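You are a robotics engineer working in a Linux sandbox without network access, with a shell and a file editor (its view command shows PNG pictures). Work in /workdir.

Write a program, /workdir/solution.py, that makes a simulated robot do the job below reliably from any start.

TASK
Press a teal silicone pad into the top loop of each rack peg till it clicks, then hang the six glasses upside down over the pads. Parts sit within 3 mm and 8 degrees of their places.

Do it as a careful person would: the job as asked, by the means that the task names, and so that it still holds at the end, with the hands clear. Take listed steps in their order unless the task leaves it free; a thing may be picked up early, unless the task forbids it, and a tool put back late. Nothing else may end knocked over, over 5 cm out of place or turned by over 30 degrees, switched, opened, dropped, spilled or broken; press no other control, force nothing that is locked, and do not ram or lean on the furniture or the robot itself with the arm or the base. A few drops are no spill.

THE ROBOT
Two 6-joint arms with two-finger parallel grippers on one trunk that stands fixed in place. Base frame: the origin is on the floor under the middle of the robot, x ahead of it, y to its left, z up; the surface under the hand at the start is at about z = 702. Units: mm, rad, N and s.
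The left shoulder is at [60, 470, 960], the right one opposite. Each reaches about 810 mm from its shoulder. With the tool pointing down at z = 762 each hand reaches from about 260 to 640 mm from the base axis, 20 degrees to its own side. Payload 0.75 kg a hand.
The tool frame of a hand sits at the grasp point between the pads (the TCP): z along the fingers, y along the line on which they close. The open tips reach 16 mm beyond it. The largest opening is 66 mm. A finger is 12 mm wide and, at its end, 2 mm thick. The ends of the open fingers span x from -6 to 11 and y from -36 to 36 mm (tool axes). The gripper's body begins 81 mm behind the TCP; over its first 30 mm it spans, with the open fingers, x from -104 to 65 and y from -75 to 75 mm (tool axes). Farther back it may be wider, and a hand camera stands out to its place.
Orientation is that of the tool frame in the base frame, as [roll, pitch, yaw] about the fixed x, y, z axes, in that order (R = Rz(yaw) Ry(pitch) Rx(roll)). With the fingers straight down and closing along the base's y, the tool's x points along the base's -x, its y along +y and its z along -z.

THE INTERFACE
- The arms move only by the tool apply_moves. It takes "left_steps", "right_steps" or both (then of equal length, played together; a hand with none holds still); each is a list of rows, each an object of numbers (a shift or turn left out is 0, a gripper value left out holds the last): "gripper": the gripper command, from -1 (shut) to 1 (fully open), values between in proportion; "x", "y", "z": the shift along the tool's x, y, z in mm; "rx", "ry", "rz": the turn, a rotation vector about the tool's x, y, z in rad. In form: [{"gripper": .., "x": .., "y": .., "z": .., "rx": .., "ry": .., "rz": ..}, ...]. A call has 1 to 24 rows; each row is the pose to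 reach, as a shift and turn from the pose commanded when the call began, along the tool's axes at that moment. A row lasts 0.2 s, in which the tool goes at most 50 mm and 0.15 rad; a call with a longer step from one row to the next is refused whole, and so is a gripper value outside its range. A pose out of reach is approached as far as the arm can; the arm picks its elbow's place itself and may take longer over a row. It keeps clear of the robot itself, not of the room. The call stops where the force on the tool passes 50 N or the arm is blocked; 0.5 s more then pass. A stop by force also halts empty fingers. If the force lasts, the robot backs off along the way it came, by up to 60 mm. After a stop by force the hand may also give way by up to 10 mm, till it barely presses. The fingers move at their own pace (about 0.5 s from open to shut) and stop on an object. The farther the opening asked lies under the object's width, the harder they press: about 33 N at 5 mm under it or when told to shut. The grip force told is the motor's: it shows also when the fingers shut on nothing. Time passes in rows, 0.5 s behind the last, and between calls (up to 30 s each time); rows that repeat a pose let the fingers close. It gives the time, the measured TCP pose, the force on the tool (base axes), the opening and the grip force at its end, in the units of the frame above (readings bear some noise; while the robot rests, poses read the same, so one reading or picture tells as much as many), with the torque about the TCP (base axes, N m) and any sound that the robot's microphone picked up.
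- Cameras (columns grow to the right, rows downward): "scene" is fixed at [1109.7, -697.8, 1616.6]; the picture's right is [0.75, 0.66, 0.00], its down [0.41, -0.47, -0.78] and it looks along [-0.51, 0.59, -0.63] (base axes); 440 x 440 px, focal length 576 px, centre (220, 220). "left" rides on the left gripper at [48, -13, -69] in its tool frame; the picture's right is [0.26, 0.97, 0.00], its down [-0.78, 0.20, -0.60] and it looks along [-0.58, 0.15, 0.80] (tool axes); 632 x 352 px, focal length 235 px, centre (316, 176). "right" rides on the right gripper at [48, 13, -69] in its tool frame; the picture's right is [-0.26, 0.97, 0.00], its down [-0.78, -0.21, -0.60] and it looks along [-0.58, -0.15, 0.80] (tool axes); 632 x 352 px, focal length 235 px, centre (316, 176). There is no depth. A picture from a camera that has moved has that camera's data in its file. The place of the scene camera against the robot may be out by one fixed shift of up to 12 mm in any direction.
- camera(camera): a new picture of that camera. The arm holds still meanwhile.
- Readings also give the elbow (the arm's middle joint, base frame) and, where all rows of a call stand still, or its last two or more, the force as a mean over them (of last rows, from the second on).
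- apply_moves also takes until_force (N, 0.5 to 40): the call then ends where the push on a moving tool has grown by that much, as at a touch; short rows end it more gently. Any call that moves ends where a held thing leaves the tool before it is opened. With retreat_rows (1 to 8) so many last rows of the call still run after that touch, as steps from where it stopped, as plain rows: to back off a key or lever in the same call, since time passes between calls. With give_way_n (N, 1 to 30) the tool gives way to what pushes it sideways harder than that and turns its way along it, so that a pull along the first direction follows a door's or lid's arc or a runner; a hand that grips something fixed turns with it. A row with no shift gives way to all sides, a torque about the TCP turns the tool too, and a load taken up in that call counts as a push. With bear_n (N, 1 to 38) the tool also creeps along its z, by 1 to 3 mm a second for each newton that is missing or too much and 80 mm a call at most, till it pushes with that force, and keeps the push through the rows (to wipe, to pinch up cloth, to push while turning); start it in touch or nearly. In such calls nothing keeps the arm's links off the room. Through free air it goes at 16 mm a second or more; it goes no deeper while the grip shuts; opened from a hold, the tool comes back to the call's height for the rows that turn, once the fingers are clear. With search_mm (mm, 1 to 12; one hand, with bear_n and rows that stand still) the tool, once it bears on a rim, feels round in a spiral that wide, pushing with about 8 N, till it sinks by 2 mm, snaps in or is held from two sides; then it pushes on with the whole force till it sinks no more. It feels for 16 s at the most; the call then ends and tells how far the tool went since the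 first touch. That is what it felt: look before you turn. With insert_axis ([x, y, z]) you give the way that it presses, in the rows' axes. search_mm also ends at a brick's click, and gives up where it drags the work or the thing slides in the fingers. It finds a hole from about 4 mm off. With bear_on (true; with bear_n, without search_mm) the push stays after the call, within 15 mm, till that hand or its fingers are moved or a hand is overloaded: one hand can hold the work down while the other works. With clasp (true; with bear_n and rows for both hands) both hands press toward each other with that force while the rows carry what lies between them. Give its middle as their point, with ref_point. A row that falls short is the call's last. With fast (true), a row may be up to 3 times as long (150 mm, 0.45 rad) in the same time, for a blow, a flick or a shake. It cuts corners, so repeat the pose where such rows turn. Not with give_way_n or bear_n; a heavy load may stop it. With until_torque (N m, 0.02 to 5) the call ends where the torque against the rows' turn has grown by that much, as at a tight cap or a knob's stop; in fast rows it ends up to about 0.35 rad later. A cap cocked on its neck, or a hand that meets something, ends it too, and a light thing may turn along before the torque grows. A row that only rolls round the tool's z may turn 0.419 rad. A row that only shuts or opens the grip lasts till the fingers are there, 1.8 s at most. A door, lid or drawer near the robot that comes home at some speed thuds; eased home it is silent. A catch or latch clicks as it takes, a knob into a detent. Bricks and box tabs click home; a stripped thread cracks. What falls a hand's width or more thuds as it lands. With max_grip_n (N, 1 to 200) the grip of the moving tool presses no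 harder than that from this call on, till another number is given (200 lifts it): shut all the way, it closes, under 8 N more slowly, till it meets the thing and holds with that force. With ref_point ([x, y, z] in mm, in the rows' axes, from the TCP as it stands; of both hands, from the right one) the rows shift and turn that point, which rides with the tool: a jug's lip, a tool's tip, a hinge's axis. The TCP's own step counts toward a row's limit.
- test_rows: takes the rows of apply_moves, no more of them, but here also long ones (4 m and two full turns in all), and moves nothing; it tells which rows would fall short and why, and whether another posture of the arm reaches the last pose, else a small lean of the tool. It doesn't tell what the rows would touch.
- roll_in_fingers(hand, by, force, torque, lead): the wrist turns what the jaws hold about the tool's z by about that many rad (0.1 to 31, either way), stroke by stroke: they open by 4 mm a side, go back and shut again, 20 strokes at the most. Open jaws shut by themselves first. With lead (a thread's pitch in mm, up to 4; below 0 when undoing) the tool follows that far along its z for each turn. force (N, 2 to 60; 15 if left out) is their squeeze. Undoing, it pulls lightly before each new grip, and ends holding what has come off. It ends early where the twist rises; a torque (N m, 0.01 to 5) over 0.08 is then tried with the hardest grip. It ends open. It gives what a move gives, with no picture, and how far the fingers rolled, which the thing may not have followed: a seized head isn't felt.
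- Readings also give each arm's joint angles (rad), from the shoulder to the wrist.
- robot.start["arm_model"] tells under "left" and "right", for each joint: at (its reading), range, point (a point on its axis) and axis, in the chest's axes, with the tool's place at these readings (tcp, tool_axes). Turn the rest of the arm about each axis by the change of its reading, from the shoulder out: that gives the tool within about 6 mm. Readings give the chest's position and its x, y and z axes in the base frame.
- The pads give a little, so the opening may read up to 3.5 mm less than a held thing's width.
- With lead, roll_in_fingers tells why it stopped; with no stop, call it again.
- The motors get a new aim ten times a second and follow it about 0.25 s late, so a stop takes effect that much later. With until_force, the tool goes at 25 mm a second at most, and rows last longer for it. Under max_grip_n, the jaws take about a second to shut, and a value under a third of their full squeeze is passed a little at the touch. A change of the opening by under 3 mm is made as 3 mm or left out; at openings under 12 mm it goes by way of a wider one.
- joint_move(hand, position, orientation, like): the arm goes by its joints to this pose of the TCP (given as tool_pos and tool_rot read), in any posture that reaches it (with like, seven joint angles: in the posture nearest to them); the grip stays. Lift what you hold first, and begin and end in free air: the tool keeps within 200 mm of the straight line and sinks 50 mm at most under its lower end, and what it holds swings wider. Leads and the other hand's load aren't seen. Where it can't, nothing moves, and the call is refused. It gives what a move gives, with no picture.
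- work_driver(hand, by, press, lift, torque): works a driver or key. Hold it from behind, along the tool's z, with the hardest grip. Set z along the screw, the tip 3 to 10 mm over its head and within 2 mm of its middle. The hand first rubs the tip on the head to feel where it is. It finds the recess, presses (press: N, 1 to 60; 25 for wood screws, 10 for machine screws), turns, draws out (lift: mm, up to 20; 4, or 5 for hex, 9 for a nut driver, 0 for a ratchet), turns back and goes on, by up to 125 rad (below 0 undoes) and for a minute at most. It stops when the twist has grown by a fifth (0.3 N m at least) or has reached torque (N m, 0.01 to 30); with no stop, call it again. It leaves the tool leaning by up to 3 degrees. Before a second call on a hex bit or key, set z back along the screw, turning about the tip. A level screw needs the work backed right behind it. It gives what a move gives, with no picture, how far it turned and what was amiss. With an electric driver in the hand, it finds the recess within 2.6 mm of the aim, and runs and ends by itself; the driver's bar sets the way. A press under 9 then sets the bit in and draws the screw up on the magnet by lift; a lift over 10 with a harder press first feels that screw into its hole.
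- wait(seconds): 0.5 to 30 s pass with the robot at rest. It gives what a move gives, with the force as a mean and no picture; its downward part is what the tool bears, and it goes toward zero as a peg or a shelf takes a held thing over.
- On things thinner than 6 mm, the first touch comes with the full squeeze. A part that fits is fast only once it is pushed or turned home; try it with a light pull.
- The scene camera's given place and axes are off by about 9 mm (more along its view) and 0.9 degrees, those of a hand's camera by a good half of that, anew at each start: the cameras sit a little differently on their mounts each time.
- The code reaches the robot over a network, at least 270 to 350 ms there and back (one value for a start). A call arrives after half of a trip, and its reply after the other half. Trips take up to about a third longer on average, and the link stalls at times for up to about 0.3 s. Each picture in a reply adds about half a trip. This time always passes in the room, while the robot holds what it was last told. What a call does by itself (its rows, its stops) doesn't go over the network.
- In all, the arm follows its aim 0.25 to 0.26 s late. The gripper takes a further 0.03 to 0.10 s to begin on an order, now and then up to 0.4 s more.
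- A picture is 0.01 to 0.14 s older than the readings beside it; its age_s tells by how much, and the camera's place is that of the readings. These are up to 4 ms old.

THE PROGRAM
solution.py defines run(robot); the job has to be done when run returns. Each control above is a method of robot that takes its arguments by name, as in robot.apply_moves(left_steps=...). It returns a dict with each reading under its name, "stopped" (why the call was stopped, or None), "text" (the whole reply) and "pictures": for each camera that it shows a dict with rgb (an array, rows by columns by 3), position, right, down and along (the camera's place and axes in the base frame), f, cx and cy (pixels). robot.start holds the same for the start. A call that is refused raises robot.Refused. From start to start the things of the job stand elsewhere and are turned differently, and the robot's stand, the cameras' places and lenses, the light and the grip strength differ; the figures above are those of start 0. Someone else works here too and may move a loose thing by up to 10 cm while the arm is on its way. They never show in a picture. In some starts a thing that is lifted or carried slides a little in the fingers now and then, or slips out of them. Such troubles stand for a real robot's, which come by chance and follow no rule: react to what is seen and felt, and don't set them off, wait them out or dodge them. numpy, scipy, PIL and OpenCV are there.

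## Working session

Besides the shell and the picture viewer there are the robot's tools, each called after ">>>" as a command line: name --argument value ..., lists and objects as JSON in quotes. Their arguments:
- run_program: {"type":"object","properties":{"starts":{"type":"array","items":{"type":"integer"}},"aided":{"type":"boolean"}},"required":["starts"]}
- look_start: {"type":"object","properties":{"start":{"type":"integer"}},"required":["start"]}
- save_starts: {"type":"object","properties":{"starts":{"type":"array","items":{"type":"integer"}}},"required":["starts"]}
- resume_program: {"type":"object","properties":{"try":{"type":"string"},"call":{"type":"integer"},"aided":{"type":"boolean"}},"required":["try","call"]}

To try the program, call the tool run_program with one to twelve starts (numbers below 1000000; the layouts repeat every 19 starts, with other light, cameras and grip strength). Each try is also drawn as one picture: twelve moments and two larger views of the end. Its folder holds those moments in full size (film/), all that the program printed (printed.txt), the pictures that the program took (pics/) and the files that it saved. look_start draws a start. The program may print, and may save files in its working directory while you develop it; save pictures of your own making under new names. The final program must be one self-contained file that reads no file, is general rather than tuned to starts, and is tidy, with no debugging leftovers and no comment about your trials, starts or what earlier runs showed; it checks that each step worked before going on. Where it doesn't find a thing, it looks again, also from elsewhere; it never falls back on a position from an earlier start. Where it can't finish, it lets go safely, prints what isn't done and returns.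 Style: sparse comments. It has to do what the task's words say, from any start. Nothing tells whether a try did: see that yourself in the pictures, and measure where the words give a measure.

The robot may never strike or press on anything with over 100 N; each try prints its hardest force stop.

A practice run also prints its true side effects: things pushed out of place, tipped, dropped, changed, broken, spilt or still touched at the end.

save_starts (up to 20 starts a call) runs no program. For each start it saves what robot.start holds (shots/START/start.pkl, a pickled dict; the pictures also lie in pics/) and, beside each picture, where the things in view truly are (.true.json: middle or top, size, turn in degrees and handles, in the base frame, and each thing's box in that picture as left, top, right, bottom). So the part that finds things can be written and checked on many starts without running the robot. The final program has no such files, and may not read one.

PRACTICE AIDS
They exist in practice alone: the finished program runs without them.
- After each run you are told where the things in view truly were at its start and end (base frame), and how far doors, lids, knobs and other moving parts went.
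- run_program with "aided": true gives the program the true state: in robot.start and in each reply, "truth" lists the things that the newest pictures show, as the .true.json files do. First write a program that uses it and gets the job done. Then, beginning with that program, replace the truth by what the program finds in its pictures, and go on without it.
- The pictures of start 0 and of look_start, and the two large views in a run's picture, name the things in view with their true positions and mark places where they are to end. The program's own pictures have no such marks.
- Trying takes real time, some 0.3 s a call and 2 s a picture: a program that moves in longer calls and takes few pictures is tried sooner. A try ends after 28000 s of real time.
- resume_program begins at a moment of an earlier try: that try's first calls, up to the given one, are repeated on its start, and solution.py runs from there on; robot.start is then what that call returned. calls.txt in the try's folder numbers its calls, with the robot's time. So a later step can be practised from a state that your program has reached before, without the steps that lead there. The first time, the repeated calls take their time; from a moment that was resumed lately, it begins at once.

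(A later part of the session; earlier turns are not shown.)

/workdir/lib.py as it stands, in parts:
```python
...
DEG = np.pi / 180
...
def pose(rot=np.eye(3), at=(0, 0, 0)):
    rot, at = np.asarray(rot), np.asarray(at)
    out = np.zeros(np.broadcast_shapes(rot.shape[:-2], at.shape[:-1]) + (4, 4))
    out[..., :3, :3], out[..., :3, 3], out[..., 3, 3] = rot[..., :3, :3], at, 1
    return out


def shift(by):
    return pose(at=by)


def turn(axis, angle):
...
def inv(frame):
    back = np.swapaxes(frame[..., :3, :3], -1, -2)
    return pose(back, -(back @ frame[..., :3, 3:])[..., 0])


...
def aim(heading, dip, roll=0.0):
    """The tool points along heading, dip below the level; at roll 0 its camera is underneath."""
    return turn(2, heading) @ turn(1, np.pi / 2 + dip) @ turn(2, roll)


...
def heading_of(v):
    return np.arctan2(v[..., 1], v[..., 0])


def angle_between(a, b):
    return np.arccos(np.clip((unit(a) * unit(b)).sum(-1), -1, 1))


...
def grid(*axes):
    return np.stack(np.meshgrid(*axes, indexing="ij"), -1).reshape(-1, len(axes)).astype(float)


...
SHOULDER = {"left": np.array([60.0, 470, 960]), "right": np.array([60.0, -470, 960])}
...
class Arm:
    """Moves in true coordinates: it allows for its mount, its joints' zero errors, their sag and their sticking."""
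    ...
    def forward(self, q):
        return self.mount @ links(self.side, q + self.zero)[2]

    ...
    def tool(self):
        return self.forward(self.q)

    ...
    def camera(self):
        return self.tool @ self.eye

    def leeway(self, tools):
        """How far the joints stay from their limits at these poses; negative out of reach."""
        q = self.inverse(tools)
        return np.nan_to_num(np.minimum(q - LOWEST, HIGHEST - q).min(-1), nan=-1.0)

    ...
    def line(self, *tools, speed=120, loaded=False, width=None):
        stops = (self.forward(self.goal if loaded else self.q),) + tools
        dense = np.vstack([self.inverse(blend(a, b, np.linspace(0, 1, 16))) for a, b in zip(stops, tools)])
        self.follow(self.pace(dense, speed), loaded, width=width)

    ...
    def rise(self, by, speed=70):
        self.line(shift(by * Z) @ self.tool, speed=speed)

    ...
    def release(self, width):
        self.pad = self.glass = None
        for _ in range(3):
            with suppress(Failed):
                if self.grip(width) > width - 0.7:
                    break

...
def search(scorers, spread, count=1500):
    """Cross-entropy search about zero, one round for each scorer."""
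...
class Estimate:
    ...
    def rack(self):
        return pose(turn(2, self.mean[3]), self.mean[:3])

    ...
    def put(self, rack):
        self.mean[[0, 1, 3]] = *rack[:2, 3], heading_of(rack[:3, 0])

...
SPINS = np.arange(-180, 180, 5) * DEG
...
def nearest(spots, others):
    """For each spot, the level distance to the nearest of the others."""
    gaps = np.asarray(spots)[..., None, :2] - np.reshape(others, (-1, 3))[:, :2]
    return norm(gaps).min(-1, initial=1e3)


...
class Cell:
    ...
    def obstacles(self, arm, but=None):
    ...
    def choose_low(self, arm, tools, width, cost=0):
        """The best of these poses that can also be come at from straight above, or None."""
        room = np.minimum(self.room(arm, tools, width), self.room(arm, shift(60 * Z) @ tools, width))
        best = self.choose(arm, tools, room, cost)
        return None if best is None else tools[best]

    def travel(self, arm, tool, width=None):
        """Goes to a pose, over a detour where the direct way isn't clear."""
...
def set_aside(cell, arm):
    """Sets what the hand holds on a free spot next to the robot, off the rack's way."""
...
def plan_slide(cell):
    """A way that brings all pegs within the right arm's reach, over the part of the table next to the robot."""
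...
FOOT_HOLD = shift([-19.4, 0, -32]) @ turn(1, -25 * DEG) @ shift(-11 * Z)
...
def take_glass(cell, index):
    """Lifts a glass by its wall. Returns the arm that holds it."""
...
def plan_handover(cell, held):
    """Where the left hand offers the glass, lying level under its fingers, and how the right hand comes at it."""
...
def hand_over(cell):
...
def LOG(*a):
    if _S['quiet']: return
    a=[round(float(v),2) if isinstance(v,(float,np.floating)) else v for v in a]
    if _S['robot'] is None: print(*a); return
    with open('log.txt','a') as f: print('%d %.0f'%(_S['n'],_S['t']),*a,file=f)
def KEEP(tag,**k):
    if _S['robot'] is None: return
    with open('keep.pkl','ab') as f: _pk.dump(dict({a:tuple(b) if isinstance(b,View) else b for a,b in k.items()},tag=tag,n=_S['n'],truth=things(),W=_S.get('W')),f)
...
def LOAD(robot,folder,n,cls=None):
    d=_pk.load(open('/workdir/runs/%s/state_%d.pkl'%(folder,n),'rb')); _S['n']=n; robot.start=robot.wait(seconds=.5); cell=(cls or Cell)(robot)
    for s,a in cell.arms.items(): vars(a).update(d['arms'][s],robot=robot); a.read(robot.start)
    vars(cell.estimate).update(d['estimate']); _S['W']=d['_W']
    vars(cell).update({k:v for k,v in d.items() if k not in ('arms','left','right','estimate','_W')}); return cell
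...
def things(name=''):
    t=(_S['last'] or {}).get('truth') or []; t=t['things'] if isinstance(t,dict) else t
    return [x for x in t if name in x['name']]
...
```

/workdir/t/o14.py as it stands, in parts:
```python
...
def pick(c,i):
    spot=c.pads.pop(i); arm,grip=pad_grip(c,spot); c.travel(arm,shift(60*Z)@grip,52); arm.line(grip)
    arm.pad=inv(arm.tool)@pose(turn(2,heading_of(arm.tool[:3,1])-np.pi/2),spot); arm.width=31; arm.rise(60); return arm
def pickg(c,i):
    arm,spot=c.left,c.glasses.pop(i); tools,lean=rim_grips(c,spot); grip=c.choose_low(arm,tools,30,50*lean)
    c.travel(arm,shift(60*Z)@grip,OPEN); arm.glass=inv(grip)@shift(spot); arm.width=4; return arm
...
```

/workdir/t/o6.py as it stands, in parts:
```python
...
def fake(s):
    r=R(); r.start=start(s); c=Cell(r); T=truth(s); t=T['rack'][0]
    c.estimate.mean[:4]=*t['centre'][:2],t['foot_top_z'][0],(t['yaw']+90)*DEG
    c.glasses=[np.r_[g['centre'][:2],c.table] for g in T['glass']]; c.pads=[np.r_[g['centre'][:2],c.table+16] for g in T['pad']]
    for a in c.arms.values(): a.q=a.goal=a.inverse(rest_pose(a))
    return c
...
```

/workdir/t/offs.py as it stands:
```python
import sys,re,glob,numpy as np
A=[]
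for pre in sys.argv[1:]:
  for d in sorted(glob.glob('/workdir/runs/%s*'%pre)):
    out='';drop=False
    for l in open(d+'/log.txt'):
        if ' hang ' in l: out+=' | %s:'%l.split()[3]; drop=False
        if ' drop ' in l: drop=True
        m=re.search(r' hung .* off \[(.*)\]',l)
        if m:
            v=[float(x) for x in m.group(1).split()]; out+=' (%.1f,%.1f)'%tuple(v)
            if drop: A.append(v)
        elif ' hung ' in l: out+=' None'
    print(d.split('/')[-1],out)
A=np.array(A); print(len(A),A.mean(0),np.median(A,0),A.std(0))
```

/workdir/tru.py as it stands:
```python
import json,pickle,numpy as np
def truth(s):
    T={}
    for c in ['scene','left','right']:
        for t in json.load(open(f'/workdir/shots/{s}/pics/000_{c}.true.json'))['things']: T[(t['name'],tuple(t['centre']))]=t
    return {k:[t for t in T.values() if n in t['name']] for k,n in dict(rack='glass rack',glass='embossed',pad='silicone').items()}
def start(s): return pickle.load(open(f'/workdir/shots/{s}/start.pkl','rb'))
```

```bash
cd /workdir; ./F 055; python t/offs.py 055
```

```text
== 055_start13
153 353 ! stopped in row 18 (right hand): the held thing left the tool; the commanded pose is now the measured one thud, thud, thud
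153 353 FAILED the right arm was stopped in row 18 (right hand): the held thing left the tool; the commanded pose is now the measured one
154 359 ! None thud
258 586 slide: off 436.03 [537.82 107.21] 11.15
279 638 slide: off 9.23 [368.75 -223.09] -18.61
287 654 FAILED a pad has moved
340 771 FAILED a pad lies where no hand can get at it
429 956 FAILED a pad lies where no hand can get at it
497 1091 FAILED a pad lies where no hand can get at it
561 1223 FAILED a pad lies where no hand can get at it
608 1319 FAILED a pad lies where no hand can get at it
653 1411 FAILED a pad lies where no hand can get at it
697 1499 FAILED a pad lies where no hand can get at it
742 1591 FAILED a pad lies where no hand can get at it
786 1679 FAILED a pad lies where no hand can get at it
831 1771 FAILED a pad lies where no hand can get at it
837 1784 FAILED the rack wasn't found
889 1889 slide: off 431.25 [371.9 -221.63] -18.32
904 1929 slide: off 16.21 [529.14 109.88] 13.66
908 1938 END []
== 055_start4
155 339 slide: off 386.34 [594.78 -25.31] 15.74
171 379 slide: off 11.73 [390.13 -158.18] -44.26
271 577 FAILED a pad isn't where it was seen
359 748 FAILED a pad doesn't click in
780 1665 slide: off 388.51 [388.57 -158.47] -44.76
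796 1706 slide: off 33.77 [603.65 -56.45] 14.48
810 1733 slide: off 35.95 [607.15 -58.57] 16.45
825 1762 slide: off 36.29 [606.89 -59.12] 16.4
836 1786 slide: off 37.76 [608.57 -59.28] 16.82
846 1806 FAILED the rack doesn't slide to its place
850 1812 slide: off 36.88 [607.89 -58.55] 16.86
862 1837 slide: off 36.81 [607.35 -59.44] 16.44
874 1862 slide: off 38.85 [607.61 -60.69] 16.94
886 1887 slide: off 38.47 [608.75 -59.73] 16.95
897 1910 slide: off 38.31 [608.72 -59.6 ] 16.94
908 1932 FAILED the rack doesn't slide to its place
912 1938 slide: off 38.97 [609.2 -59.59] 17.21
923 1962 slide: off 39.03 [608.77 -60.32] 16.96
934 1985 slide: off 39.16 [609.55 -59.78] 17.13
944 2006 slide: off 39.82 [609.17 -60.56] 17.21
956 2031 slide: off 38.76 [608.67 -60.06] 16.97
965 2050 FAILED the rack doesn't slide to its place
969 2056 slide: off 39.33 [609.43 -60.07] 17.11
980 2079 slide: off 40.04 [609.06 -60.76] 17.26
991 2102 slide: off 40.34 [609.92 -60.64] 17.28
1001 2124 slide: off 40.27 [609.75 -60.84] 17.17
1012 2147 slide: off 40.21 [609.81 -60.56] 17.27
1023 2170 FAILED the rack doesn't slide to its place
1027 2175 slide: off 39.09 [609.29 -60.68] 16.67
1039 2200 slide: off 39.02 [608.4 -61.16] 16.57
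1050 2224 slide: off 39.87 [609.62 -61.07] 16.84
1061 2246 slide: off 39.98 [609.57 -61.04] 16.94
1074 2273 slide: off 39.54 [609.05 -61.04] 16.81
1083 2292 FAILED the rack doesn't slide to its place
1087 2298 slide: off 40.01 [609.65 -60.94] 16.99
1098 2321 slide: off 41.15 [610.33 -61.39] 17.24
1110 2345 slide: off 40.88 [610.15 -61.2 ] 17.24
1121 2368 slide: off 41.03 [610.38 -61.44] 17.14
1132 2392 slide: off 41.47 [610.28 -61.59] 17.35
1142 2412 FAILED the rack doesn't slide to its place
1146 2418 slide: off 39.9 [608.76 -61.97] 16.57
1157 2442 slide: off 41.19 [610.16 -62.17] 16.9
1169 2466 slide: off 41.08 [610. -62.2] 16.86
1181 2491 slide: off 41.28 [609.38 -62.78] 16.82
1191 2513 slide: off 40.91 [609.54 -62.39] 16.76
1204 2539 FAILED the rack doesn't slide to its place
1208 2548 END [0.78 0.81 0.85 0.46 1. 0.55]
== 055_start6
200 448 slide: off 459.97 [604. 75.06] 9.17
215 490 slide: off 10.24 [383.24 -226.92] -28.25
718 1590 slide: off 452.0 [387.76 -225.82] -27.93
733 1630 slide: off 43.05 [578.34 64.36] 2.87
733 1630 FAILED the rack's handle is out of reach
737 1635 slide: off 44.75 [578.62 64.53] 2.07
737 1635 FAILED the rack's handle is out of reach
741 1640 slide: off 44.11 [577.21 64.04] 2.91
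741 1640 FAILED the rack's handle is out of reach
745 1644 slide: off 44.33 [578.05 64.17] 2.5
745 1644 FAILED the rack's handle is out of reach
749 1649 slide: off 44.18 [577.47 64.12] 2.77
749 1649 FAILED the rack's handle is out of reach
753 1654 slide: off 44.53 [577.63 64.01] 2.59
753 1654 FAILED the rack's handle is out of reach
757 1658 slide: off 44.55 [577.3 63.76] 2.75
757 1658 FAILED the rack's handle is out of reach
761 1668 END [0.54 1.38 1.38 1.12 0.49 1.05]
055_start13 
055_start4  | 1: (0.4,0.9) | 4: (-1.2,-0.7) | 0: (-0.9,-0.2) | 2: (1.4,-0.9) (1.3,0.8) (-0.3,0.4) | 3: (-2.5,-0.3) (0.5,-0.5) | 5: (0.1,0.5) | 1: (0.1,0.8) | 4: (0.1,-0.8) | 0: (-0.8,-0.4) | 2: (-0.4,0.2) | 3: (0.9,-0.4) | 5: (0.2,0.5)
055_start6  | 1: (-2.0,-0.2) (0.8,0.6) | 4: (-1.1,1.1) | 0: (-1.0,-1.0) | 2: (1.2,-1.0) (1.9,0.7) (-0.6,-0.5) | 3: (1.3,-1.4) (-0.2,0.1) | 5: (-1.1,0.1) | 1: (0.3,0.5) | 4: (-1.3,0.3) | 0: (-1.2,-0.7) | 2: (-0.7,-0.9) | 3: (-0.3,0.3) | 5: (-1.1,-0.0)
19 [-0.09684211 -0.08684211] [-0.18 -0.18] [1.20200732 0.70563933]
```

```bash
cd /workdir; ./L 055_start13 | awk '($1>=85 && $1<=345)' | grep -v 'lag\|find' | cut -c1-200
```

```text
85 195 survey 25 pads [[575.0, -63.0], [398.0, 31.0], [517.0, -121.0], [433.0, -69.0], [514.0, -233.0], [375.0, -253.0]] glasses [[338.0, 486.0], [354.0, 360.0], [351.0, 
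85 195 in the way [0, 1, 2, 3, 4, 5] []
88 203 pad right [375.37 -251.86 723.03] [0.7 0.9 -0.08] 0.9 lean 0.0
91 208 between [-1.14 -0.55 1.66] 1.0
92 210 gripped 30.0
94 213 held [-0.57 0.03 -1.01] 0.94 30.0
94 213 aside [258. -62. 723.11]
99 227 in the way [0, 1, 2, 3, 4] []
101 231 pad right [513.56 -231.74 724.1 ] [-0.55 0.91 0.99] 1.0 lean 0.0
104 236 between [0.03 0.32 0.77] 1.0
105 238 gripped 30.0
107 241 held [0.35 0.1 -0.63] 0.97 30.0
107 241 aside [258. 4. 723.11]
112 256 in the way [0, 1, 2, 3] []
115 262 pad right [432.82 -69.52 723.32] [-0.14 -0.32 0.22] 0.92 lean 0.0
119 269 between [0.24 1.24 1.19] 0.96
120 271 gripped 30.2
122 274 held [0.48 -0.04 -0.77] 0.97 30.2
122 274 aside [291. -414. 723.11]
127 288 in the way [0, 1, 2] []
129 293 pad right [516.12 -120.66 723.11] [-0.57 -0.1 0. ] 0.88 lean 0.0
132 298 between [0.52 1.03 1.52] 0.94
133 300 gripped 30.0
135 303 held [0.77 -0.1 -0.71] 0.97 30.0
135 303 aside [291. -480. 723.11]
140 318 in the way [0, 1] []
144 332 pad right [397.37 30.37 723.8 ] [-0.18 -0.24 0.69] 1.0 lean 15.0
148 338 between [0.07 0.16 -0.28] 0.92
149 340 gripped 30.0
151 343 held [0.26 -0.39 -1.42] 0.87 30.0
151 343 aside [258. -535. 723.11]
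153 353 ! stopped in row 18 (right hand): the held thing left the tool; the commanded pose is now the measured one thud, thud, thud
153 353 FAILED the right arm was stopped in row 18 (right hand): the held thing left the tool; the commanded pose is now the measured one
154 359 ! None thud
155 359 true glass rack [536.0, 110.0, 818.0] est-true [0.26 -0.12 2.56] tilt 0 yaw -79.0
192 432 survey 18 pads [[574.0, -62.0], [261.0, 4.0], [260.0, -62.0], [292.0, -479.0], [292.0, -414.0]] glasses [[351.0, 229.0], [678.0, 444.0], [354.0, 361.0], [576.0, 3
192 432 in the way [0] []
196 444 pad right [574.07 -62.65 724.29] [-0.32 -1.04 1.13] 1.0 lean 30.0
199 448 between [0.2 -0.05 0.16] 1.0
200 451 gripped 30.0
202 453 held [0.08 -0.1 -1.45] 0.97 30.0
202 453 aside [258. -535. 723.17]
208 470 in the way [] []
255 577 survey 18 pads [[260.0, 4.0], [293.0, -415.0], [260.0, -62.0], [292.0, -479.0], [258.0, -535.0]] glasses [[351.0, 229.0], [338.0, 487.0], [576.0, 373.0], [354.0, 
255 577 in the way [] []
258 586 true glass rack [536.0, 110.0, 818.0] est-true [-0.26 -0.13 2.57] tilt 0 yaw -79.0
258 586 slide: off 436.03 [537.82 107.21] 11.15
258 586 true tray [536.0, 110.0, 713.0] est-true [-0.26 -0.13 1.07] tilt 0 yaw -79.0
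258 586 hold -40.0 10.0 90.0 22.6 15
279 638 true glass rack [370.0, -221.0, 818.0] est-true [-3.56 0.68 2.78] tilt 0 yaw -108.0
279 638 slide: off 9.23 [368.75 -223.09] -18.61
279 638 true tray [370.0, -219.0, 713.0] est-true [-3.56 -1.32 1.28] tilt 0 yaw -108.0
281 643 pad right [260.89 4.32 723.41] [0.45 -0.03 0.24] 0.88 lean 0.0
286 651 between [-0. 0. 0.] 0.0
287 654 FAILED a pad has moved
293 667 true glass rack [370.0, -221.0, 818.0] est-true [-3.62 0.88 2.83] tilt 0 yaw -108.0
340 771 survey 18 pads [[292.0, -414.0], [187.0, 21.0], [259.0, -62.0], [292.0, -479.0], [258.0, -535.0]] glasses [[351.0, 229.0], [678.0, 444.0], [576.0, 372.0], [354.0,
340 771 FAILED a pad lies where no hand can get at it
```

```bash
cd /workdir && ./L 055_start4 | awk '($1>=262 && $1<=385) || ($1>=780 && $1<=826)' | grep -v 'find' | cut -c1-150;  ./L 055_start6 | awk '($1>=200 && $1<=215) || ($1>=718 && $1<=733)' | cut -c1-150
```

```text
265 568 seated [-0.32 0.27 2.51] 1.0
265 568 true silicone [402.0, -51.0, 868.0] est-true [0.3 0.24 -0.97] tilt 0 yaw -179.0
267 574 pad right [582.9 -272.39 716.76] [0. -0. 0.] 0.0 lean 0.0
269 576 pad right [582.9 -272.39 716.76] [0. -0. 0.] 0.0 lean 0.0
271 577 pad right [582.9 -272.39 716.76] [0. -0. 0.] 0.0 lean 0.0
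271 577 FAILED a pad isn't where it was seen
273 582 true glass rack [387.0, -157.0, 812.0] est-true [-31.84 41.05 -1.73] tilt 0 yaw -135.0
299 630 survey 12 pads [[575.0, -207.0], [262.0, -393.0], [517.0, -30.0], [554.0, -99.0], [671.0, -89.0]] glasses [[621.0, 226.0], [531.0, 151.0], [34
302 638 pad right [259.29 -392.41 715.12] [-2.48 0.9 0.53] 1.0 lean 15.0
305 642 between [-0.42 0.18 -0.2 ] 1.0
306 645 gripped 31.5
308 647 held [0.03 -0.1 -0.57] 1.0 31.5
308 647 press 4
311 655 held [-0.06 -0.16 -0.08] 1.0 31.5
314 662 push 5 [0.27 -0.95 -5.48] [1.4 1.5 2.9] 31.5
315 664 push 12 [-0.74 -2.13 -13.82] [1.1 -0.6 1.6] 31.5
316 666 push 19 [-0.73 -2.72 -20.57] [2. 1. 2.9] 31.5
317 668 push 26 [-1.83 -4.29 -28.62] [1. 2.3 2.3] 31.5
318 670 push 33 [-2.53 -5.47 -36.17] [0.7 1.9 2.9] 31.3
319 672 push 39 [-3.53 -7.17 -43.7 ] [1.3 2.8 3. ] 31.3
322 677 held [-0.02 0.01 0.05] 1.0 31.3
328 688 push 5 [1.74 2.05 -0.73] [1. 2. 1.8] 31.3
329 690 push 12 [0.71 -0.47 -9.46] [-1.9 -1.9 1.3] 31.3
330 692 push 19 [0.79 -0.4 -16.19] [2.1 2.7 2.2] 31.3
331 694 push 26 [0.38 -1.09 -23.44] [0.5 2.3 2.9] 31.3
332 696 push 33 [-0.83 -2.97 -32.28] [2.1 2.6 2.6] 31.3
333 698 push 39 [-1.12 -3.65 -38.23] [0.5 1.3 2.9] 31.3
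336 703 held [-0. -0.01 0.01] 1.0 31.3
340 710 push 5 [0.89 0.9 -3.12] [0.5 1.8 2.3] 31.3
341 713 push 12 [0.03 -0.54 -12.25] [0. -0.8 2.1] 31.3
342 715 push 19 [-1.5 -3.3 -21.55] [-4.2 -5.4 0.1] 31.3
343 717 push 26 [-0.97 -2.15 -26.81] [1.7 1.1 1.2] 31.3
344 719 push 33 [-1.78 -3.54 -34.36] [1.4 2. 1.8] 31.3
345 721 push 39 [-2.98 -5.24 -42.09] [1.3 3.1 2.4] 31.3
348 725 held [0. -0.01 -0.04] 1.0 31.3
352 733 push 5 [0.12 0.43 -1.46] [1. 2.2 2.9] 31.3
353 735 push 12 [-0.28 -0.65 -9.21] [1.1 2.1 2. ] 31.3
354 737 push 19 [-0.99 -1.63 -16.96] [1.5 1.5 2.7] 31.3
355 739 push 26 [-2. -3.03 -25.3 ] [1.1 1.8 2.5] 31.3
356 741 push 33 [-2.59 -4.03 -32.63] [1.4 2.2 2.8] 31.3
357 743 push 39 [-3.78 -5.8 -39.48] [0.2 0. 2.7] 31.3
359 748 FAILED a pad doesn't click in
359 748 aside [258. -326. 714.59]
368 772 true glass rack [387.0, -157.0, 812.0] est-true [1.56 1.03 -1.76] tilt 0 yaw -135.0
780 1665 by pads [0. 0. -0.2 -0.75 1.4 0. ] [0.94]
780 1665 true glass rack [387.0, -157.0, 812.0] est-true [0.96 1.62 -1.41] tilt 0 yaw -135.0
780 1665 slide: off 388.51 [388.57 -158.47] -44.76
780 1665 true tray [388.0, -156.0, 705.0] est-true [-0.04 0.63 -0.91] tilt 0 yaw -134.0
780 1665 hold -30.0 -10.0 90.0 8.64 15
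786 1679 lag [-8.04 -10.51 -9.55] lead [0.19 -0.39 -1.68 -0.46 -0.9 -0.63] 4.6 [-13.8 -14.1 -3.6]
787 1682 lag [3.13 -3.69 -2. ] lead [0.68 -0.88 -1.29 -0.35 -1.21 -0.25] 4.6 [-15.1 -15.1 -5.7]
788 1686 lag [5.62 -9.96 0.26] lead [1.55 -0.72 -1.82 0.69 -0.97 -0.29] 4.6 [-16.2 -17.4 -5.5]
789 1691 lag [4.7 -6.69 -1.13] lead [2.31 -0.96 -1.56 0.54 -0.92 -0.08] 4.4 [-16.6 -17. -8.1]
790 1693 lag [6.98 -11.88 1.06] lead [3.39 -0.26 -2.89 1.15 0.01 -0.46] 4.4 [-17.9 -22. -7.4]
796 1706 by pads [0. 0. -0.3 -6.54 -17.52 0. ] [0.83]
796 1706 true glass rack [602.0, -53.0, 812.0] est-true [0.67 0.41 -1.41] tilt 0 yaw -75.0
796 1706 slide: off 33.77 [603.65 -56.45] 14.48
796 1706 true tray [602.0, -55.0, 705.0] est-true [0.68 2.41 -0.91] tilt 0 yaw -75.0
796 1706 hold -20.0 10.0 -90.0 10.6 3
805 1724 lag [12.58 -30.42 -3.29] lead [2.65 0.25 -0.74 0.66 -0.94 0.87] 6.1 [-20.2 -19.1 0.4]
810 1733 by pads [0. 0. 2.47 -0.23 2.4 0. ] [0.93]
810 1733 true glass rack [605.0, -54.0, 812.0] est-true [1.17 -0.7 -1.41] tilt 0 yaw -74.0
810 1733 slide: off 35.95 [607.15 -58.57] 16.45
810 1733 true tray [604.0, -54.0, 705.0] est-true [2.17 -0.71 -0.91] tilt 0 yaw -74.0
810 1733 hold -30.0 0.0 -90.0 7.66 3
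820 1752 lag [12.76 -32.34 -3.54] lead [2.7 0.36 -1.01 0.89 -0.86 0.43] 5.7 [-19.4 -20.1 0. ]
825 1762 by pads [0. 0. 3.01 -1.09 4.73 0. ] [0.93]
825 1762 true glass rack [605.0, -55.0, 812.0] est-true [0.91 -0.25 -1.41] tilt 0 yaw -74.0
825 1762 slide: off 36.29 [606.89 -59.12] 16.4
825 1762 true tray [604.0, -54.0, 705.0] est-true [1.91 -1.26 -0.91] tilt 0 yaw -74.0
825 1762 hold -30.0 -10.0 -90.0 8.64 3
200 448 find [51, 208, 53, 137]
200 448 true glass rack [609.0, 81.0, 823.0] est-true [0.64 -0.76 -0.6 ] tilt 0 yaw -80.0
200 448 slide: off 459.97 [604. 75.06] 9.17
200 448 true tray [609.0, 81.0, 716.0] est-true [0.64 -0.76 -0.1 ] tilt 0 yaw -80.0
200 448 hold -40.0 20.0 90.0 18.58 15
206 465 lag [-0.52 0.76 0.99] lead [-0.01 0.19 -0.2 -0.1 0.37 -0.15] 6.2 [7.5 7.5 0.1]
207 469 lag [1.14 2.73 0.52] lead [-0.12 -0.1 0.2 0.38 0.53 -0.2 ] 5.9 [5.8 6.7 0.3]
208 472 lag [-1.13 0.12 0.11] lead [-0.24 0.09 -0.17 1. 0.74 -0.93] 5.8 [4.8 6.1 0.2]
209 476 lag [2.57 -1.18 -0.01] lead [0.11 -0.19 0.19 0.85 0.57 -1.01] 5.8 [4.2 6.5 -0.5]
210 479 lag [-0.36 0.83 -0.15] lead [0.08 -0.17 0.19 0.76 0.77 -0.77] 5.8 [2.6 6.5 0.6]
215 490 find [229, 40, 61, 36]
215 490 true glass rack [391.0, -223.0, 823.0] est-true [2.43 -2.05 -0.95] tilt 0 yaw -118.0
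215 490 slide: off 10.24 [383.24 -226.92] -28.25
215 490 true tray [391.0, -222.0, 716.0] est-true [2.41 -3.05 -0.45] tilt 0 yaw -117.0
718 1590 by pads [0. 0. -0.53 1.74 1.9 0. ] [0.77]
718 1590 true glass rack [394.0, -222.0, 823.0] est-true [3.93 -1.9 -0.91] tilt 0 yaw -117.0
718 1590 slide: off 452.0 [387.76 -225.82] -27.93
718 1590 true tray [394.0, -221.0, 716.0] est-true [3.92 -2.9 -0.41] tilt 0 yaw -118.0
718 1590 hold -30.0 10.0 90.0 6.73 14
723 1603 lag [-1.38 -2.36 0.06] lead [-0.1 0.33 -0.55 0.6 -0.11 -0.93] 6.2 [-4.7 -7.3 0.1]
724 1606 lag [0.42 -1.1 0.11] lead [0.04 0.46 -0.76 0.71 0.1 -0.88] 6.2 [-6.3 -7.8 2. ]
725 1610 lag [0.96 0.78 0.03] lead [0.07 0.31 -0.52 0.73 0.16 -0.61] 6.1 [-7.5 -8.9 1. ]
726 1613 lag [-1.63 -1.27 -0.02] lead [0.04 0.62 -1.02 0.66 0.06 -0.73] 6.2 [-9.2 -11.3 1.4]
727 1617 lag [-2.54 1.35 0.12] lead [-0.13 2.51 -4.58 0.67 2.44 -1.01] 6.1 [-12.1 -11.1 1.6]
733 1630 by pads [0. 0. 1.76 -4.37 -1.59 0. ] [0.77]
733 1630 true glass rack [582.0, 68.0, 823.0] est-true [2.17 1.14 -0.91] tilt 0 yaw -87.0
733 1630 slide: off 43.05 [578.34 64.36] 2.87
733 1630 true tray [582.0, 68.0, 716.0] est-true [2.17 1.14 -0.41] tilt 0 yaw -88.0
733 1630 FAILED the rack's handle is out of reach
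```

```bash
cd /workdir && grep ' find \|sight' runs/055_start4/log.txt | awk '$1>=265 && $1<=370' | cut -c1-120; grep -h ' find ' runs/055*/log.txt runs/050*/log.txt | sed 's/.*find//' | tr -d '\n'; cat > t/e22.py <<'E'
def _run(robot):
    cell=LOAD(robot,'050_start13',85)
    L,R=cell.left,cell.right
    def tell(tag):
        r=robot.wait(seconds=6); r=robot.camera(camera='scene'); KEEP('x',rgb=r['pictures']['scene']['rgb'])
        LOG('DROP',tag,[(t['centre'],t.get('tilt')) for t in things('embossed')])
    def nxt(): return take_glass(cell,int(np.argmin(nearest(cell.glasses,SHOULDER['left']))))
    nxt(); L.rise(80); LOG('AT',(L.tool@L.glass)[:3,3]); L.release(30); tell('upright 140')
    nxt(); offer,spin=plan_handover(cell,L.glass); cell.travel(L,offer@inv(L.glass)); L.line(shift([-30,-130,-250])@L.tool); LOG('AT',(L.tool@L.glass)[:3,3]); L.release(30); L.rise(100); tell('level 150')
    nxt(); hand_over(cell)
    tools=shift([330,-400,cell.table+310])@turn(0,np.pi)@turn(2,SPINS)@inv(R.glass); cell.travel(R,cell.choose_low(R,tools,66)); R.release(66); tell('upside down 206')
E
python build.py t/e22.py
```

```text
265 568 sight right 111 [ 0.13  0.17 -0.09] [0.17 0.09 0.03] 0.46
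273 582 find [139, 29, 43, 37]
273 582 sight right 51 [-0.94  1.13 -0.05] [-48.9   23.18   2.34] 30.27
311 655 sight right 22 [ 0.09 -0.39  0.45] [ 4.01  8.34 -4.  ] 36.8
322 677 sight right 27 [ 0.2  -0.41  0.45] [ 4.75  9.18 -5.36] 52.04
336 703 sight right 26 [ 0.01 -1.48  0.23] [ 8.69  7.79 -2.49] 31.55
348 725 sight right 24 [ 0.1  -0.25  0.3 ] [ 3.87  8.55 -4.53] 38.92
366 768 find [39, 29, 53, 32]
368 772 find [154, 29, 41, 35]
368 772 sight right 155 [ 0.13 -0.11  0.13] [1.44 1.42 1.24] 0.68
 [70, 161, 36, 114] [53, 209, 51, 101] [48, 202, 57, 121] [41, 31, 45, 27] [59, 58, 48, 52] [173, 32, 100, 38] [53, 35, 47, 33] [50, 35, 46, 56] [165, 38, 105, 48] [36, 29, 44, 32] [52, 39, 54, 53] [172, 39, 110, 41] [45, 33, 47, 38] [63, 34, 45, 29] [149, 39, 95, 31] [49, 33, 47, 32] [48, 39, 53, 42] [142, 36, 29, 45] [58, 27, 46, 33] [56, 39, 50, 43] [128, 33, 24, 44] [50, 32, 38, 35] [42, 32, 49, 49] [39, 39, 28, 49] [55, 29, 46, 38] [57, 40, 53, 37] [37, 38, 25, 47] [54, 29, 42, 45] [43, 33, 47, 42] [121, 40, 27, 48] [46, 28, 38, 37] [55, 37, 50, 43] [122, 37, 28, 46] [44, 36, 46, 35] [56, 33, 56, 44] [124, 41, 29, 47] [41, 37, 44, 36] [42, 39, 49, 41] [35, 40, 26, 49] [37, 27, 46, 21] [64, 43, 50, 49] [42, 34, 27, 50] [41, 28, 45, 36] [51, 42, 57, 47] [129, 39, 43, 47] [44, 175, 33, 110] [51, 173, 45, 72] [39, 181, 40, 76] [60, 38, 49, 54] [209, 41, 128, 42] [139, 29, 43, 37] [39, 29, 53, 32] [154, 29, 41, 35] [57, 199, 62, 133] [51, 208, 53, 137] [229, 40, 61, 36] [153, 154, 32, 64] [207, 204, 45, 120] [43, 31, 49, 28] [54, 37, 51, 32] [165, 32, 91, 25] [55, 163, 41, 117] [42, 174, 42, 108] [54, 49, 42, 39] [207, 40, 125, 37] [142, 141, 81, 81] [140, 140, 72, 45] [164, 38, 42, 29]
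```

>>> resume_program --try "050_start13" --call 85 --aided true

```text
start 13: the program crashed; ended at 248 s after 23 calls; force stops 0; side effects: glass is still touched; picture: runs/056_start13/film.png
truly, at the start (base frame, mm): embossed glass middle [332.0, 488.0, 757.0], turned -32.0 degrees; embossed glass middle [673.0, 448.0, 757.0], turned -94.0 degrees; embossed glass middle [351.0, 362.0, 757.0], turned -69.0 degrees; embossed glass middle [348.0, 231.0, 757.0], turned -150.0 degrees; embossed glass middle [572.0, 375.0, 757.0], turned 95.0 degrees; embossed glass middle [683.0, 254.0, 757.0], turned -83.0 degrees; silicone pad middle [514.0, -230.0, 714.0], turned 104.0 degrees; silicone pad middle [573.0, -60.0, 714.0], turned -149.0 degrees; silicone pad middle [375.0, -251.0, 714.0], turned 134.0 degrees; silicone pad middle [396.0, 32.0, 714.0], turned 84.0 degrees; silicone pad middle [432.0, -67.0, 714.0], turned 12.0 degrees; silicone pad middle [516.0, -118.0, 714.0], turned 171.0 degrees; glass rack middle [536.0, 110.0, 818.0], turned -79.0 degrees; drip tray middle [536.0, 110.0, 713.0], turned -79.0 degrees; folded paper middle [574.0, -187.0, 711.0], its own corners [[564.0, -125.0, 719.0], [577.0, -251.0, 706.0], [584.0, -250.0, 706.0], [570.0, -124.0, 719.0]], 100% lying open; tea box flap middle [572.0, -287.0, 784.0], turned to 143.0 degrees (shut 0.0, open 160.0)
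truly, at the end (base frame, mm): embossed glass middle [256.0, 365.0, 743.0], turned -45.0 degrees; embossed glass middle [673.0, 448.0, 757.0], turned -94.0 degrees; embossed glass middle [349.0, 106.0, 1158.0], turned 86.0 degrees; embossed glass middle [348.0, 231.0, 757.0], turned -150.0 degrees; embossed glass middle [572.0, 375.0, 757.0], turned 95.0 degrees; embossed glass middle [683.0, 254.0, 757.0], turned -83.0 degrees; silicone pad middle [514.0, -230.0, 714.0], turned 104.0 degrees; silicone pad middle [573.0, -60.0, 714.0], turned -149.0 degrees; silicone pad middle [375.0, -251.0, 714.0], turned 134.0 degrees; silicone pad middle [396.0, 32.0, 714.0], turned 84.0 degrees; silicone pad middle [432.0, -67.0, 714.0], turned 12.0 degrees; silicone pad middle [516.0, -118.0, 714.0], turned 171.0 degrees; tea box flap middle [572.0, -287.0, 784.0], turned to 143.0 degrees (shut 0.0, open 160.0); crisp box middle [537.0, -438.0, 729.0], turned -100.0 degrees
truly, parts that move: tea box flap turns from 0 (shut) to 160 (open) degrees: 143 at the start, 143 to 143 on the way, 143 at the end; left table drawer slides from 0 (shut) to 440 (open) mm: 38.2 at the start, 38.2 to 38.2 on the way, 38.2 at the end
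Traceback (most recent call last):
  File "solution.py", line 1671, in run
    def run(robot): _run(Spy(robot))
                    ~~~~^^^^^^^^^^^^
  File "solution.py", line 1697, in _run
    nxt(); offer,spin=plan_handover(cell,L.glass); cell.travel(L,offer@inv(L.glass)); L.line(shift([-30,-130,-250])@L.tool); LOG('AT',(L.tool@L.glass)[:3,3]); L.release(30); L.rise(100); tell('level 150')
                                                                                      ~~~~~~^^^^^^^^^^^^^^^^^^^^^^^^^^^^^^^
  File "solution.py", line 234, in line
    self.follow(self.pace(dense, speed), loaded, width=width)
                ~~~~~~~~~^^^^^^^^^^^^^^
  File "solution.py", line 221, in pace
    raise Failed(f"the {self.side} arm can't reach")
<run_path>.Failed: the left arm can't reach
```

```bash
cd /workdir && grep 'DROP\|AT\| ! ' runs/056*/log.txt | cut -c1-330
```

```text
94 212 AT [328.61 484.89 842.07]
95 214   ! None thud
97 221 DROP upright 140 [([259.0, 364.0, 743.0], 87), ([673.0, 448.0, 757.0], 0), ([351.0, 362.0, 757.0], 0), ([348.0, 231.0, 757.0], 0), ([572.0, 375.0, 757.0], 0), ([683.0, 254.0, 757.0], 0)]
```

```bash
cd /workdir && sed -i 's/L.line(shift(\[-30,-130,-250\])@L.tool); //; s/L.release(30); L.rise(100); tell(.level 150.)/L.release(60); L.line(L.tool@shift(-50*Z)); tell("level 450")/' t/e22.py && python build.py t/e22.py
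```

```text
(no output)
```

>>> resume_program --try "050_start13" --call 85 --aided true

```text
start 13: the program ran to its end; ended at 330 s after 55 calls; force stops 0; side effects: glass broken; picture: runs/057_start13/film.png
truly, at the start (base frame, mm): embossed glass middle [332.0, 488.0, 757.0], turned -32.0 degrees; embossed glass middle [673.0, 448.0, 757.0], turned -94.0 degrees; embossed glass middle [351.0, 362.0, 757.0], turned -69.0 degrees; embossed glass middle [348.0, 231.0, 757.0], turned -150.0 degrees; embossed glass middle [572.0, 375.0, 757.0], turned 95.0 degrees; embossed glass middle [683.0, 254.0, 757.0], turned -83.0 degrees; silicone pad middle [514.0, -230.0, 714.0], turned 104.0 degrees; silicone pad middle [573.0, -60.0, 714.0], turned -149.0 degrees; silicone pad middle [375.0, -251.0, 714.0], turned 134.0 degrees; silicone pad middle [396.0, 32.0, 714.0], turned 84.0 degrees; silicone pad middle [432.0, -67.0, 714.0], turned 12.0 degrees; silicone pad middle [516.0, -118.0, 714.0], turned 171.0 degrees; glass rack middle [536.0, 110.0, 818.0], turned -79.0 degrees; drip tray middle [536.0, 110.0, 713.0], turned -79.0 degrees; folded paper middle [574.0, -187.0, 711.0], its own corners [[564.0, -125.0, 719.0], [577.0, -251.0, 706.0], [584.0, -250.0, 706.0], [570.0, -124.0, 719.0]], 100% lying open; tea box flap middle [572.0, -287.0, 784.0], turned to 143.0 degrees (shut 0.0, open 160.0)
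truly, at the end (base frame, mm): embossed glass middle [248.0, 373.0, 743.0], turned -47.0 degrees; embossed glass middle [673.0, 448.0, 757.0], turned -94.0 degrees; embossed glass middle [7363.0, -656.0, -59949.0], turned 84.0 degrees; embossed glass middle [215.0, -237.0, 757.0], turned -130.0 degrees; embossed glass middle [572.0, 375.0, 757.0], turned 95.0 degrees; embossed glass middle [683.0, 254.0, 757.0], turned -83.0 degrees; silicone pad middle [514.0, -230.0, 714.0], turned 104.0 degrees; silicone pad middle [573.0, -60.0, 714.0], turned -149.0 degrees; silicone pad middle [375.0, -251.0, 714.0], turned 134.0 degrees; silicone pad middle [393.0, 30.0, 714.0], turned 89.0 degrees; silicone pad middle [432.0, -67.0, 714.0], turned 12.0 degrees; silicone pad middle [516.0, -118.0, 714.0], turned 171.0 degrees; crisp box middle [537.0, -438.0, 729.0], turned -100.0 degrees; tea box flap middle [572.0, -287.0, 784.0], turned to 143.0 degrees (shut 0.0, open 160.0); folded paper middle [574.0, -187.0, 711.0], its own corners [[564.0, -125.0, 719.0], [577.0, -251.0, 706.0], [584.0, -250.0, 706.0], [570.0, -124.0, 719.0]], 100% lying open
truly, parts that move: tea box flap turns from 0 (shut) to 160 (open) degrees: 143 at the start, 143 to 143 on the way, 143 at the end; left table drawer slides from 0 (shut) to 440 (open) mm: 38.2 at the start, 38.2 to 38.2 on the way, 38.2 at the end
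```

```bash
cd /workdir && grep 'DROP\|AT\| ! ' runs/057*/log.txt | cut -c1-330
```

```text
94 213 AT [329.11 484.72 842.21]
95 214   ! None thud
97 221 DROP upright 140 [([253.0, 368.0, 744.0], 87), ([673.0, 448.0, 757.0], 0), ([351.0, 362.0, 757.0], 0), ([348.0, 231.0, 757.0], 0), ([572.0, 375.0, 757.0], 0), ([683.0, 254.0, 757.0], 0)]
108 248 AT [ 351.03   64.14 1136.15]
109 250   ! None crash
112 259 DROP level 450 [([248.0, 373.0, 743.0], 87), ([673.0, 448.0, 757.0], 0), ([7363.0, -656.0, -59949.0], 9), ([348.0, 231.0, 757.0], 0), ([572.0, 375.0, 757.0], 0), ([683.0, 254.0, 757.0], 0)]
138 323   ! None thud, thud
140 330 DROP upside down 206 [([248.0, 373.0, 743.0], 87), ([673.0, 448.0, 757.0], 0), ([7363.0, -656.0, -59949.0], 9), ([215.0, -237.0, 757.0], 0), ([572.0, 375.0, 757.0], 0), ([683.0, 254.0, 757.0], 0)]
```

```bash
cd /workdir && grep -H 'left the tool\|thud\|crash' runs/*/log.txt runs/*/printed.txt | cut -c1-170; for d in runs/0[345]*; do [ -f $d/log.txt ] && echo -n "$(basename $d):$(grep -c ' pad right\| pad left' $d/log.txt)/$(grep -c ' pinch ' $d/log.txt) "; done; echo; python - <<'E'
import re,glob,numpy as np
for f in sorted(glob.glob('/workdir/runs/0[45]*/log.txt')):
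    G=[];P=[];F=[]
    for l in open(f):
        m=re.search(r' held \[(.*?)\]',l)
        if m:
            v=[float(x) for x in m.group(1).split()]; (G if len(v)==6 else P).append(v)
        m=re.search(r' foot 100 \[(.*?)\]',l)
        if m: F.append([float(x) for x in m.group(1).split()])
    if len(G)>5: print(f.split('/')[-2],'glass',np.abs(G).max(0).round(1),'pad',np.abs(P).max(0).round(1) if P else '','offer',np.abs(F).max(0).round(1) if F else '')
E
```

```text
runs/044_start0/log.txt:344 714   ! stopped in row 6 (left hand): the held thing left the tool; the commanded pose is now the measured one None
runs/055_start13/log.txt:153 353   ! stopped in row 18 (right hand): the held thing left the tool; the commanded pose is now the measured one thud, thud, thud
runs/055_start13/log.txt:153 353 FAILED the right arm was stopped in row 18 (right hand): the held thing left the tool; the commanded pose is now the measured one
runs/055_start13/log.txt:154 359   ! None thud
runs/056_start13/log.txt:95 214   ! None thud
runs/057_start13/log.txt:95 214   ! None thud
runs/057_start13/log.txt:109 250   ! None crash
runs/057_start13/log.txt:138 323   ! None thud, thud
runs/013_start1/printed.txt:STOP stopped in row 8 (right hand): the held thing left the tool; the commanded pose is now the measured one
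runs/013_start1/printed.txt:down [464.0, -135.0, 779.0] 1 [-149.703 -218.672  159.875] [ 315.3  -76.7 1044.1] [2.1, 2.4, 2.7] 0.0 24.7 thud, thud
runs/014_start1/printed.txt:STOP stopped in row 2 (right hand): the held thing left the tool; the commanded pose is now the measured one
runs/014_start1/printed.txt:860 [292.0, -164.0, 764.0] 180 [  8.521 -50.493 237.279] [ 300.5 -113.6 1001.3] [-0.1, -0.2, 0.1] 0.0 22.6 thud
030_start1:0/0 031_start12:0/0 031_start14:0/0 031_start2:0/0 031_start32:0/0 031_start36:0/0 031_start9:0/0 033_start0:0/0 035_start0:0/0 036_start0:0/0 037_start0:0/0 039_start0:0/0 040_start0:0/0 041_start0:0/0 042_start0:0/3 043_start0:0/0 043_start5:0/0 044_start0:0/2 045_start0:0/5 046_start0:0/2 047_start0:0/0 048_start1:12/7 048_start2:12/9 048_start3:10/6 049_start1:6/0 050_start13:12/6 050_start4:10/6 050_start9:12/8 051_start13:0/0 052_start13:0/0 053_start13:0/0 054_start13:0/0 054_start4:0/0 054_start6:0/0 055_start13:11/0 055_start4:14/6 055_start6:12/7 056_start13:0/2 057_start13:0/3 
042_start0 glass [0.9 0.8 0.  1.7 0.4 1.4] pad  offer [2.9 2.  0.  5.6 3.1 0.6]
045_start0 glass [1.4 5.3 0.  2.2 0.2 0.6] pad  offer [2.9 4.6 0.  2.6 2.  1.8]
048_start1 glass [1.  2.2 0.  3.5 0.6 2. ] pad [1.5 0.2 1.7] offer [2.4 6.  0.  5.7 2.1 3.9]
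048_start2 glass [1.  4.  0.  3.6 0.8 2.4] pad [0.9 0.4 3.1] offer [3.7 4.5 0.  8.7 1.7 5.2]
048_start3 glass [2.2 2.1 0.1 4.5 0.8 1.7] pad [1.  0.4 2.8] offer [2.4 2.2 0.  5.8 2.1 1.8]
050_start13 glass [6.2 9.  0.4 3.9 0.5 8. ] pad [1.4 0.4 4.1] offer [1.9 3.4 0.3 5.  4.  4.1]
050_start4 glass [0.6 2.4 0.  3.4 0.4 1.5] pad [1.  0.2 1.6] offer [2.4 1.8 0.4 3.6 3.1 1.8]
050_start9 glass [1.1 2.4 0.  2.9 0.9 1.4] pad [1.5 0.4 2. ] offer [1.9 3.  0.3 7.2 6.1 5.3]
055_start4 glass [0.8 2.3 0.  2.9 0.4 1.8] pad [1.  0.2 1.5] offer [2.  2.3 0.2 3.5 2.4 3.5]
055_start6 glass [0.9 1.5 0.1 2.4 0.4 2.1] pad [0.9 0.2 1.1] offer [1.6 1.5 0.2 5.2 3.8 4.1]
```

```bash
cd /workdir && ./L 044_start0 | head -30 | cut -c1-150; sed -n 336,346p runs/044_start0/calls.txt | tr '\n' ';'; echo; sed -n 149,155p runs/055_start13/calls.txt | tr '\n' ';'; echo; cat > t/o17.py <<'E'
import sys,pickle; sys.path.insert(0,'/workdir'); sys.path.insert(0,'/workdir/t')
from o6 import *
def offline(folder,n,s=0):
    d=pickle.load(open('/workdir/runs/%s/state_%d.pkl'%(folder,n),'rb')); cell=fake(s)
    for s,a in cell.arms.items(): vars(a).update(d['arms'][s])
    vars(cell.estimate).update(d['estimate']); vars(cell).update({k:v for k,v in d.items() if k not in ('arms','left','right','estimate','_W')}); return cell
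if __name__=='__main__':
    import o14
    c=offline('055_start13',140)
    def follow(self,path,loaded=False,rest=2,width=None):
        self.q=self.goal=path[-1]
        if width is not None: self.width=width
        if len(path)>25 and self.pad is not None:
            for i,q in enumerate(path):
                P=self.forward(q)@self.pad
                if i%3==0: print(i,P[:3,3].round(),angle_between(P[:3,2],Z)/DEG)
    Arm.follow=follow
    set_aside(c,o14.pick(c,1))
E
python t/o17.py
```

```text
/workdir/runs/044_start0
297 609 glass [379.5 406. 700.98] [(([0. , 0. , 0.16]), 0.47)] lean 4.01
297 609 true embossed [382.0, 405.0, 754.0] est-true [1.51 0.11 -0.84] tilt 0 yaw -75.0
301 618 pinch 2.6
301 618 handover 300.0 60.0 430.0 110.0 30.0 0.44 [0.89 -0.33 1.68 0.36 0.87 -2.05] [0.9 0.74 1.08 1.94 1.59 -0.69]
301 618 detour 0.07
303 628 offered 2.6
307 635 foot 100 [-2.01 0.28 0. -1.1 -0.42 0.07] 0.57
309 638 foot 70 [0.37 -0.35 -0. 0.29 0.06 0.28] 0.6
311 641 foot 35 [-0.38 -0.25 -0. 0.46 0.05 -0.91] 0.58
314 648 at [0.33 0.01 0.07 -0.07 0.52 -0.28]
317 654 hang 1 -180.0 19.18 0.68
319 660 detour 0.14
322 671 held [0.24 -1.46 0.01 1.19 0.28 -0.17] 0.57 63.1
325 679 down [-1.04 1.7 1.52] -3.0 [1.2 -0.5 5.7]
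326 679 held [0.49 -1.41 -0. 1.68 0.09 -0.43] 0.52 63.1
326 679 off [0.13 -0.99 0. ]
335 693 hung [0.3 -0.44 0.7 ] [1.31 -0.72 -0.35] [-0.21 0.06] 0.54 off [-0.32 -0.23 0. ]
339 702 glass [412.5 235. 700.98] [(([0. , 0. , 0.18]), 0.5)] lean 4.01
339 702 true embossed [414.0, 233.0, 754.0] est-true [0.79 0.78 -0.82] tilt 0 yaw -18.0
343 712 pinch 2.6
343 712 handover 300.0 60.0 430.0 110.0 30.0 0.43 [0.89 -0.33 1.69 0.37 0.87 -2.03] [0.9 0.74 1.08 1.95 1.6 -0.66]
344 714 ! stopped in row 6 (left hand): the held thing left the tool; the commanded pose is now the measured one None
344 714 offered 0.0
  File "solution.py", line 1434, in hang_glasses
    raise Failed("a glass was lost")
<run_path>.Failed: a glass was lost
336 696.0 s apply_moves;337 699.5 s apply_moves;338 702.5 s apply_moves;339 702.8 s camera;340 704.8 s apply_moves;341 707.2 s apply_moves;342 709.0 s apply_moves;343 711.6 s apply_moves;344 713.9 s apply_moves;
149 340.3 s apply_moves;150 343.0 s apply_moves;151 343.4 s camera;152 348.3 s apply_moves;153 353.1 s apply_moves;154 358.8 s apply_moves;155 359.2 s camera;
0 [398.  31. 796.] 0.023579882044750113
3 [407.  17. 879.] 0.6283675383016325
6 [445. -53. 885.] 3.5482298064502578
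9 [ 468. -127.  889.] 5.823294690162279
12 [ 477. -201.  892.] 7.408496652350767
15 [ 473. -273.  894.] 8.275103663883568
18 [ 456. -341.  895.] 8.407463821470392
21 [ 426. -401.  894.] 7.803596455015406
24 [ 388. -453.  891.] 6.475521889729233
27 [ 341. -494.  887.] 4.447992972322215
30 [ 288. -524.  882.] 1.7604913298806029
33 [ 262. -537.  823.] 0.3666045242283747
```

```bash
cd /workdir && cat > t/o18.py <<'E'
import sys,pickle; sys.path.insert(0,'/workdir'); sys.path.insert(0,'/workdir/t')
from o14 import *
def explore(cell,held):
    pinch = heading_of(inv(held)[:3, 3])
    x, y, up, heading, rise = grid([280,320,360,400,440], [0,40,80,120,160,200], [130,160,190,220,250], [50,70, 90, 110,130], [-15,0, 15, 30]).T
    offers = pose(aim(heading * DEG, -rise * DEG, np.pi - pinch), np.c_[x, y, cell.table + up])
    S=SPINS[::3]; ease=1
    for back in (0,100): ease=np.minimum(ease,cell.right.leeway(offers[:, None] @ turn(2,S) @ shift(-back*Z) @ inv(FOOT_HOLD)))
    ease=np.minimum(ease,cell.left.leeway(offers@inv(held))[:,None]); out=''
    cell.at_work='left'; PR=cell.obstacles(cell.right); cell.at_work='right'; PL=cell.obstacles(cell.left)
    for u in np.unique(up):
        E=np.where((up==u)[:,None],ease,-1); idx=np.argsort(-E.ravel())[:600]; i,j=np.unravel_index(idx,E.shape)
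        room=np.min([cell.room(cell.right,offers[i]@turn(2,S[j])@shift(-b*Z)@inv(FOOT_HOLD),points=PR) for b in (0,100)]+[cell.room(cell.left,offers[i]@inv(held),points=PL)],0)
        k=np.argmax(room>30); a=i[k]
        out+=' | %d: %.2f (%d,%d h%d r%d s%d)'%(u,E[a,j[k]] if room[k]>30 else -1,x[a],y[a],heading[a],rise[a],S[j[k]]/DEG)
    return out
for s in (0,2,4,6,9,13,17):
    c=fake(s); c.way=plan_slide(c); c.estimate.put(c.way[-1]); c.pads=[]; c.padded=set(range(6)); c.hung={p:0 for p in range(5)}
    arm=pickg(c,np.argmin(nearest(c.glasses,SHOULDER['left'])))
    print(s,c.rack[:2,3].round(),explore(c,arm.glass))
E
time python t/o18.py
```

```text
0 [ 386. -230.]  | 130: -1.00 (280,0 h90 r0 s-75) | 160: -1.00 (280,0 h90 r0 s-75) | 190: -1.00 (280,0 h70 r0 s-45) | 220: 0.62 (280,40 h70 r0 s-29) | 250: 0.66 (280,40 h70 r0 s-14)
2 [ 369. -222.]  | 130: -1.00 (280,0 h70 r0 s-29) | 160: -1.00 (280,0 h70 r0 s-29) | 190: -1.00 (280,0 h70 r0 s-14) | 220: 0.49 (280,40 h70 r-15 s-165) | 250: 0.66 (280,40 h70 r0 s14)
4 [ 395. -163.]  | 130: -1.00 (280,0 h90 r0 s-75) | 160: -1.00 (280,0 h90 r0 s-75) | 190: -1.00 (280,0 h70 r0 s-45) | 220: 0.45 (280,120 h70 r0 s-29) | 250: 0.65 (280,40 h70 r0 s-14)
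6 [ 388. -230.]  | 130: -1.00 (280,0 h90 r0 s90) | 160: 0.33 (280,120 h90 r-15 s90) | 190: 0.39 (280,120 h90 r-15 s119) | 220: 0.62 (280,40 h70 r0 s135) | 250: 0.68 (280,40 h70 r0 s150)
9 [ 393. -222.]  | 130: -1.00 (280,0 h70 r0 s-75) | 160: 0.34 (320,120 h70 r-15 s-45) | 190: 0.48 (280,40 h70 r-15 s150) | 220: 0.56 (280,80 h70 r0 s-45) | 250: 0.67 (280,0 h90 r-15 s-59)
13 [ 372. -223.]  | 130: -1.00 (280,0 h70 r0 s-29) | 160: -1.00 (280,0 h70 r0 s-29) | 190: -1.00 (280,0 h90 r0 s-45) | 220: 0.45 (280,120 h70 r0 s0) | 250: 0.65 (280,40 h70 r0 s14)
17 [ 383. -228.]  | 130: -1.00 (280,0 h70 r0 s-45) | 160: -1.00 (280,0 h90 r0 s-59) | 190: -1.00 (280,0 h70 r0 s-29) | 220: 0.64 (280,40 h70 r0 s-14) | 250: 0.67 (280,0 h90 r-15 s-14)
real	0m12.382s
user	0m11.276s
sys	0m1.303s
```

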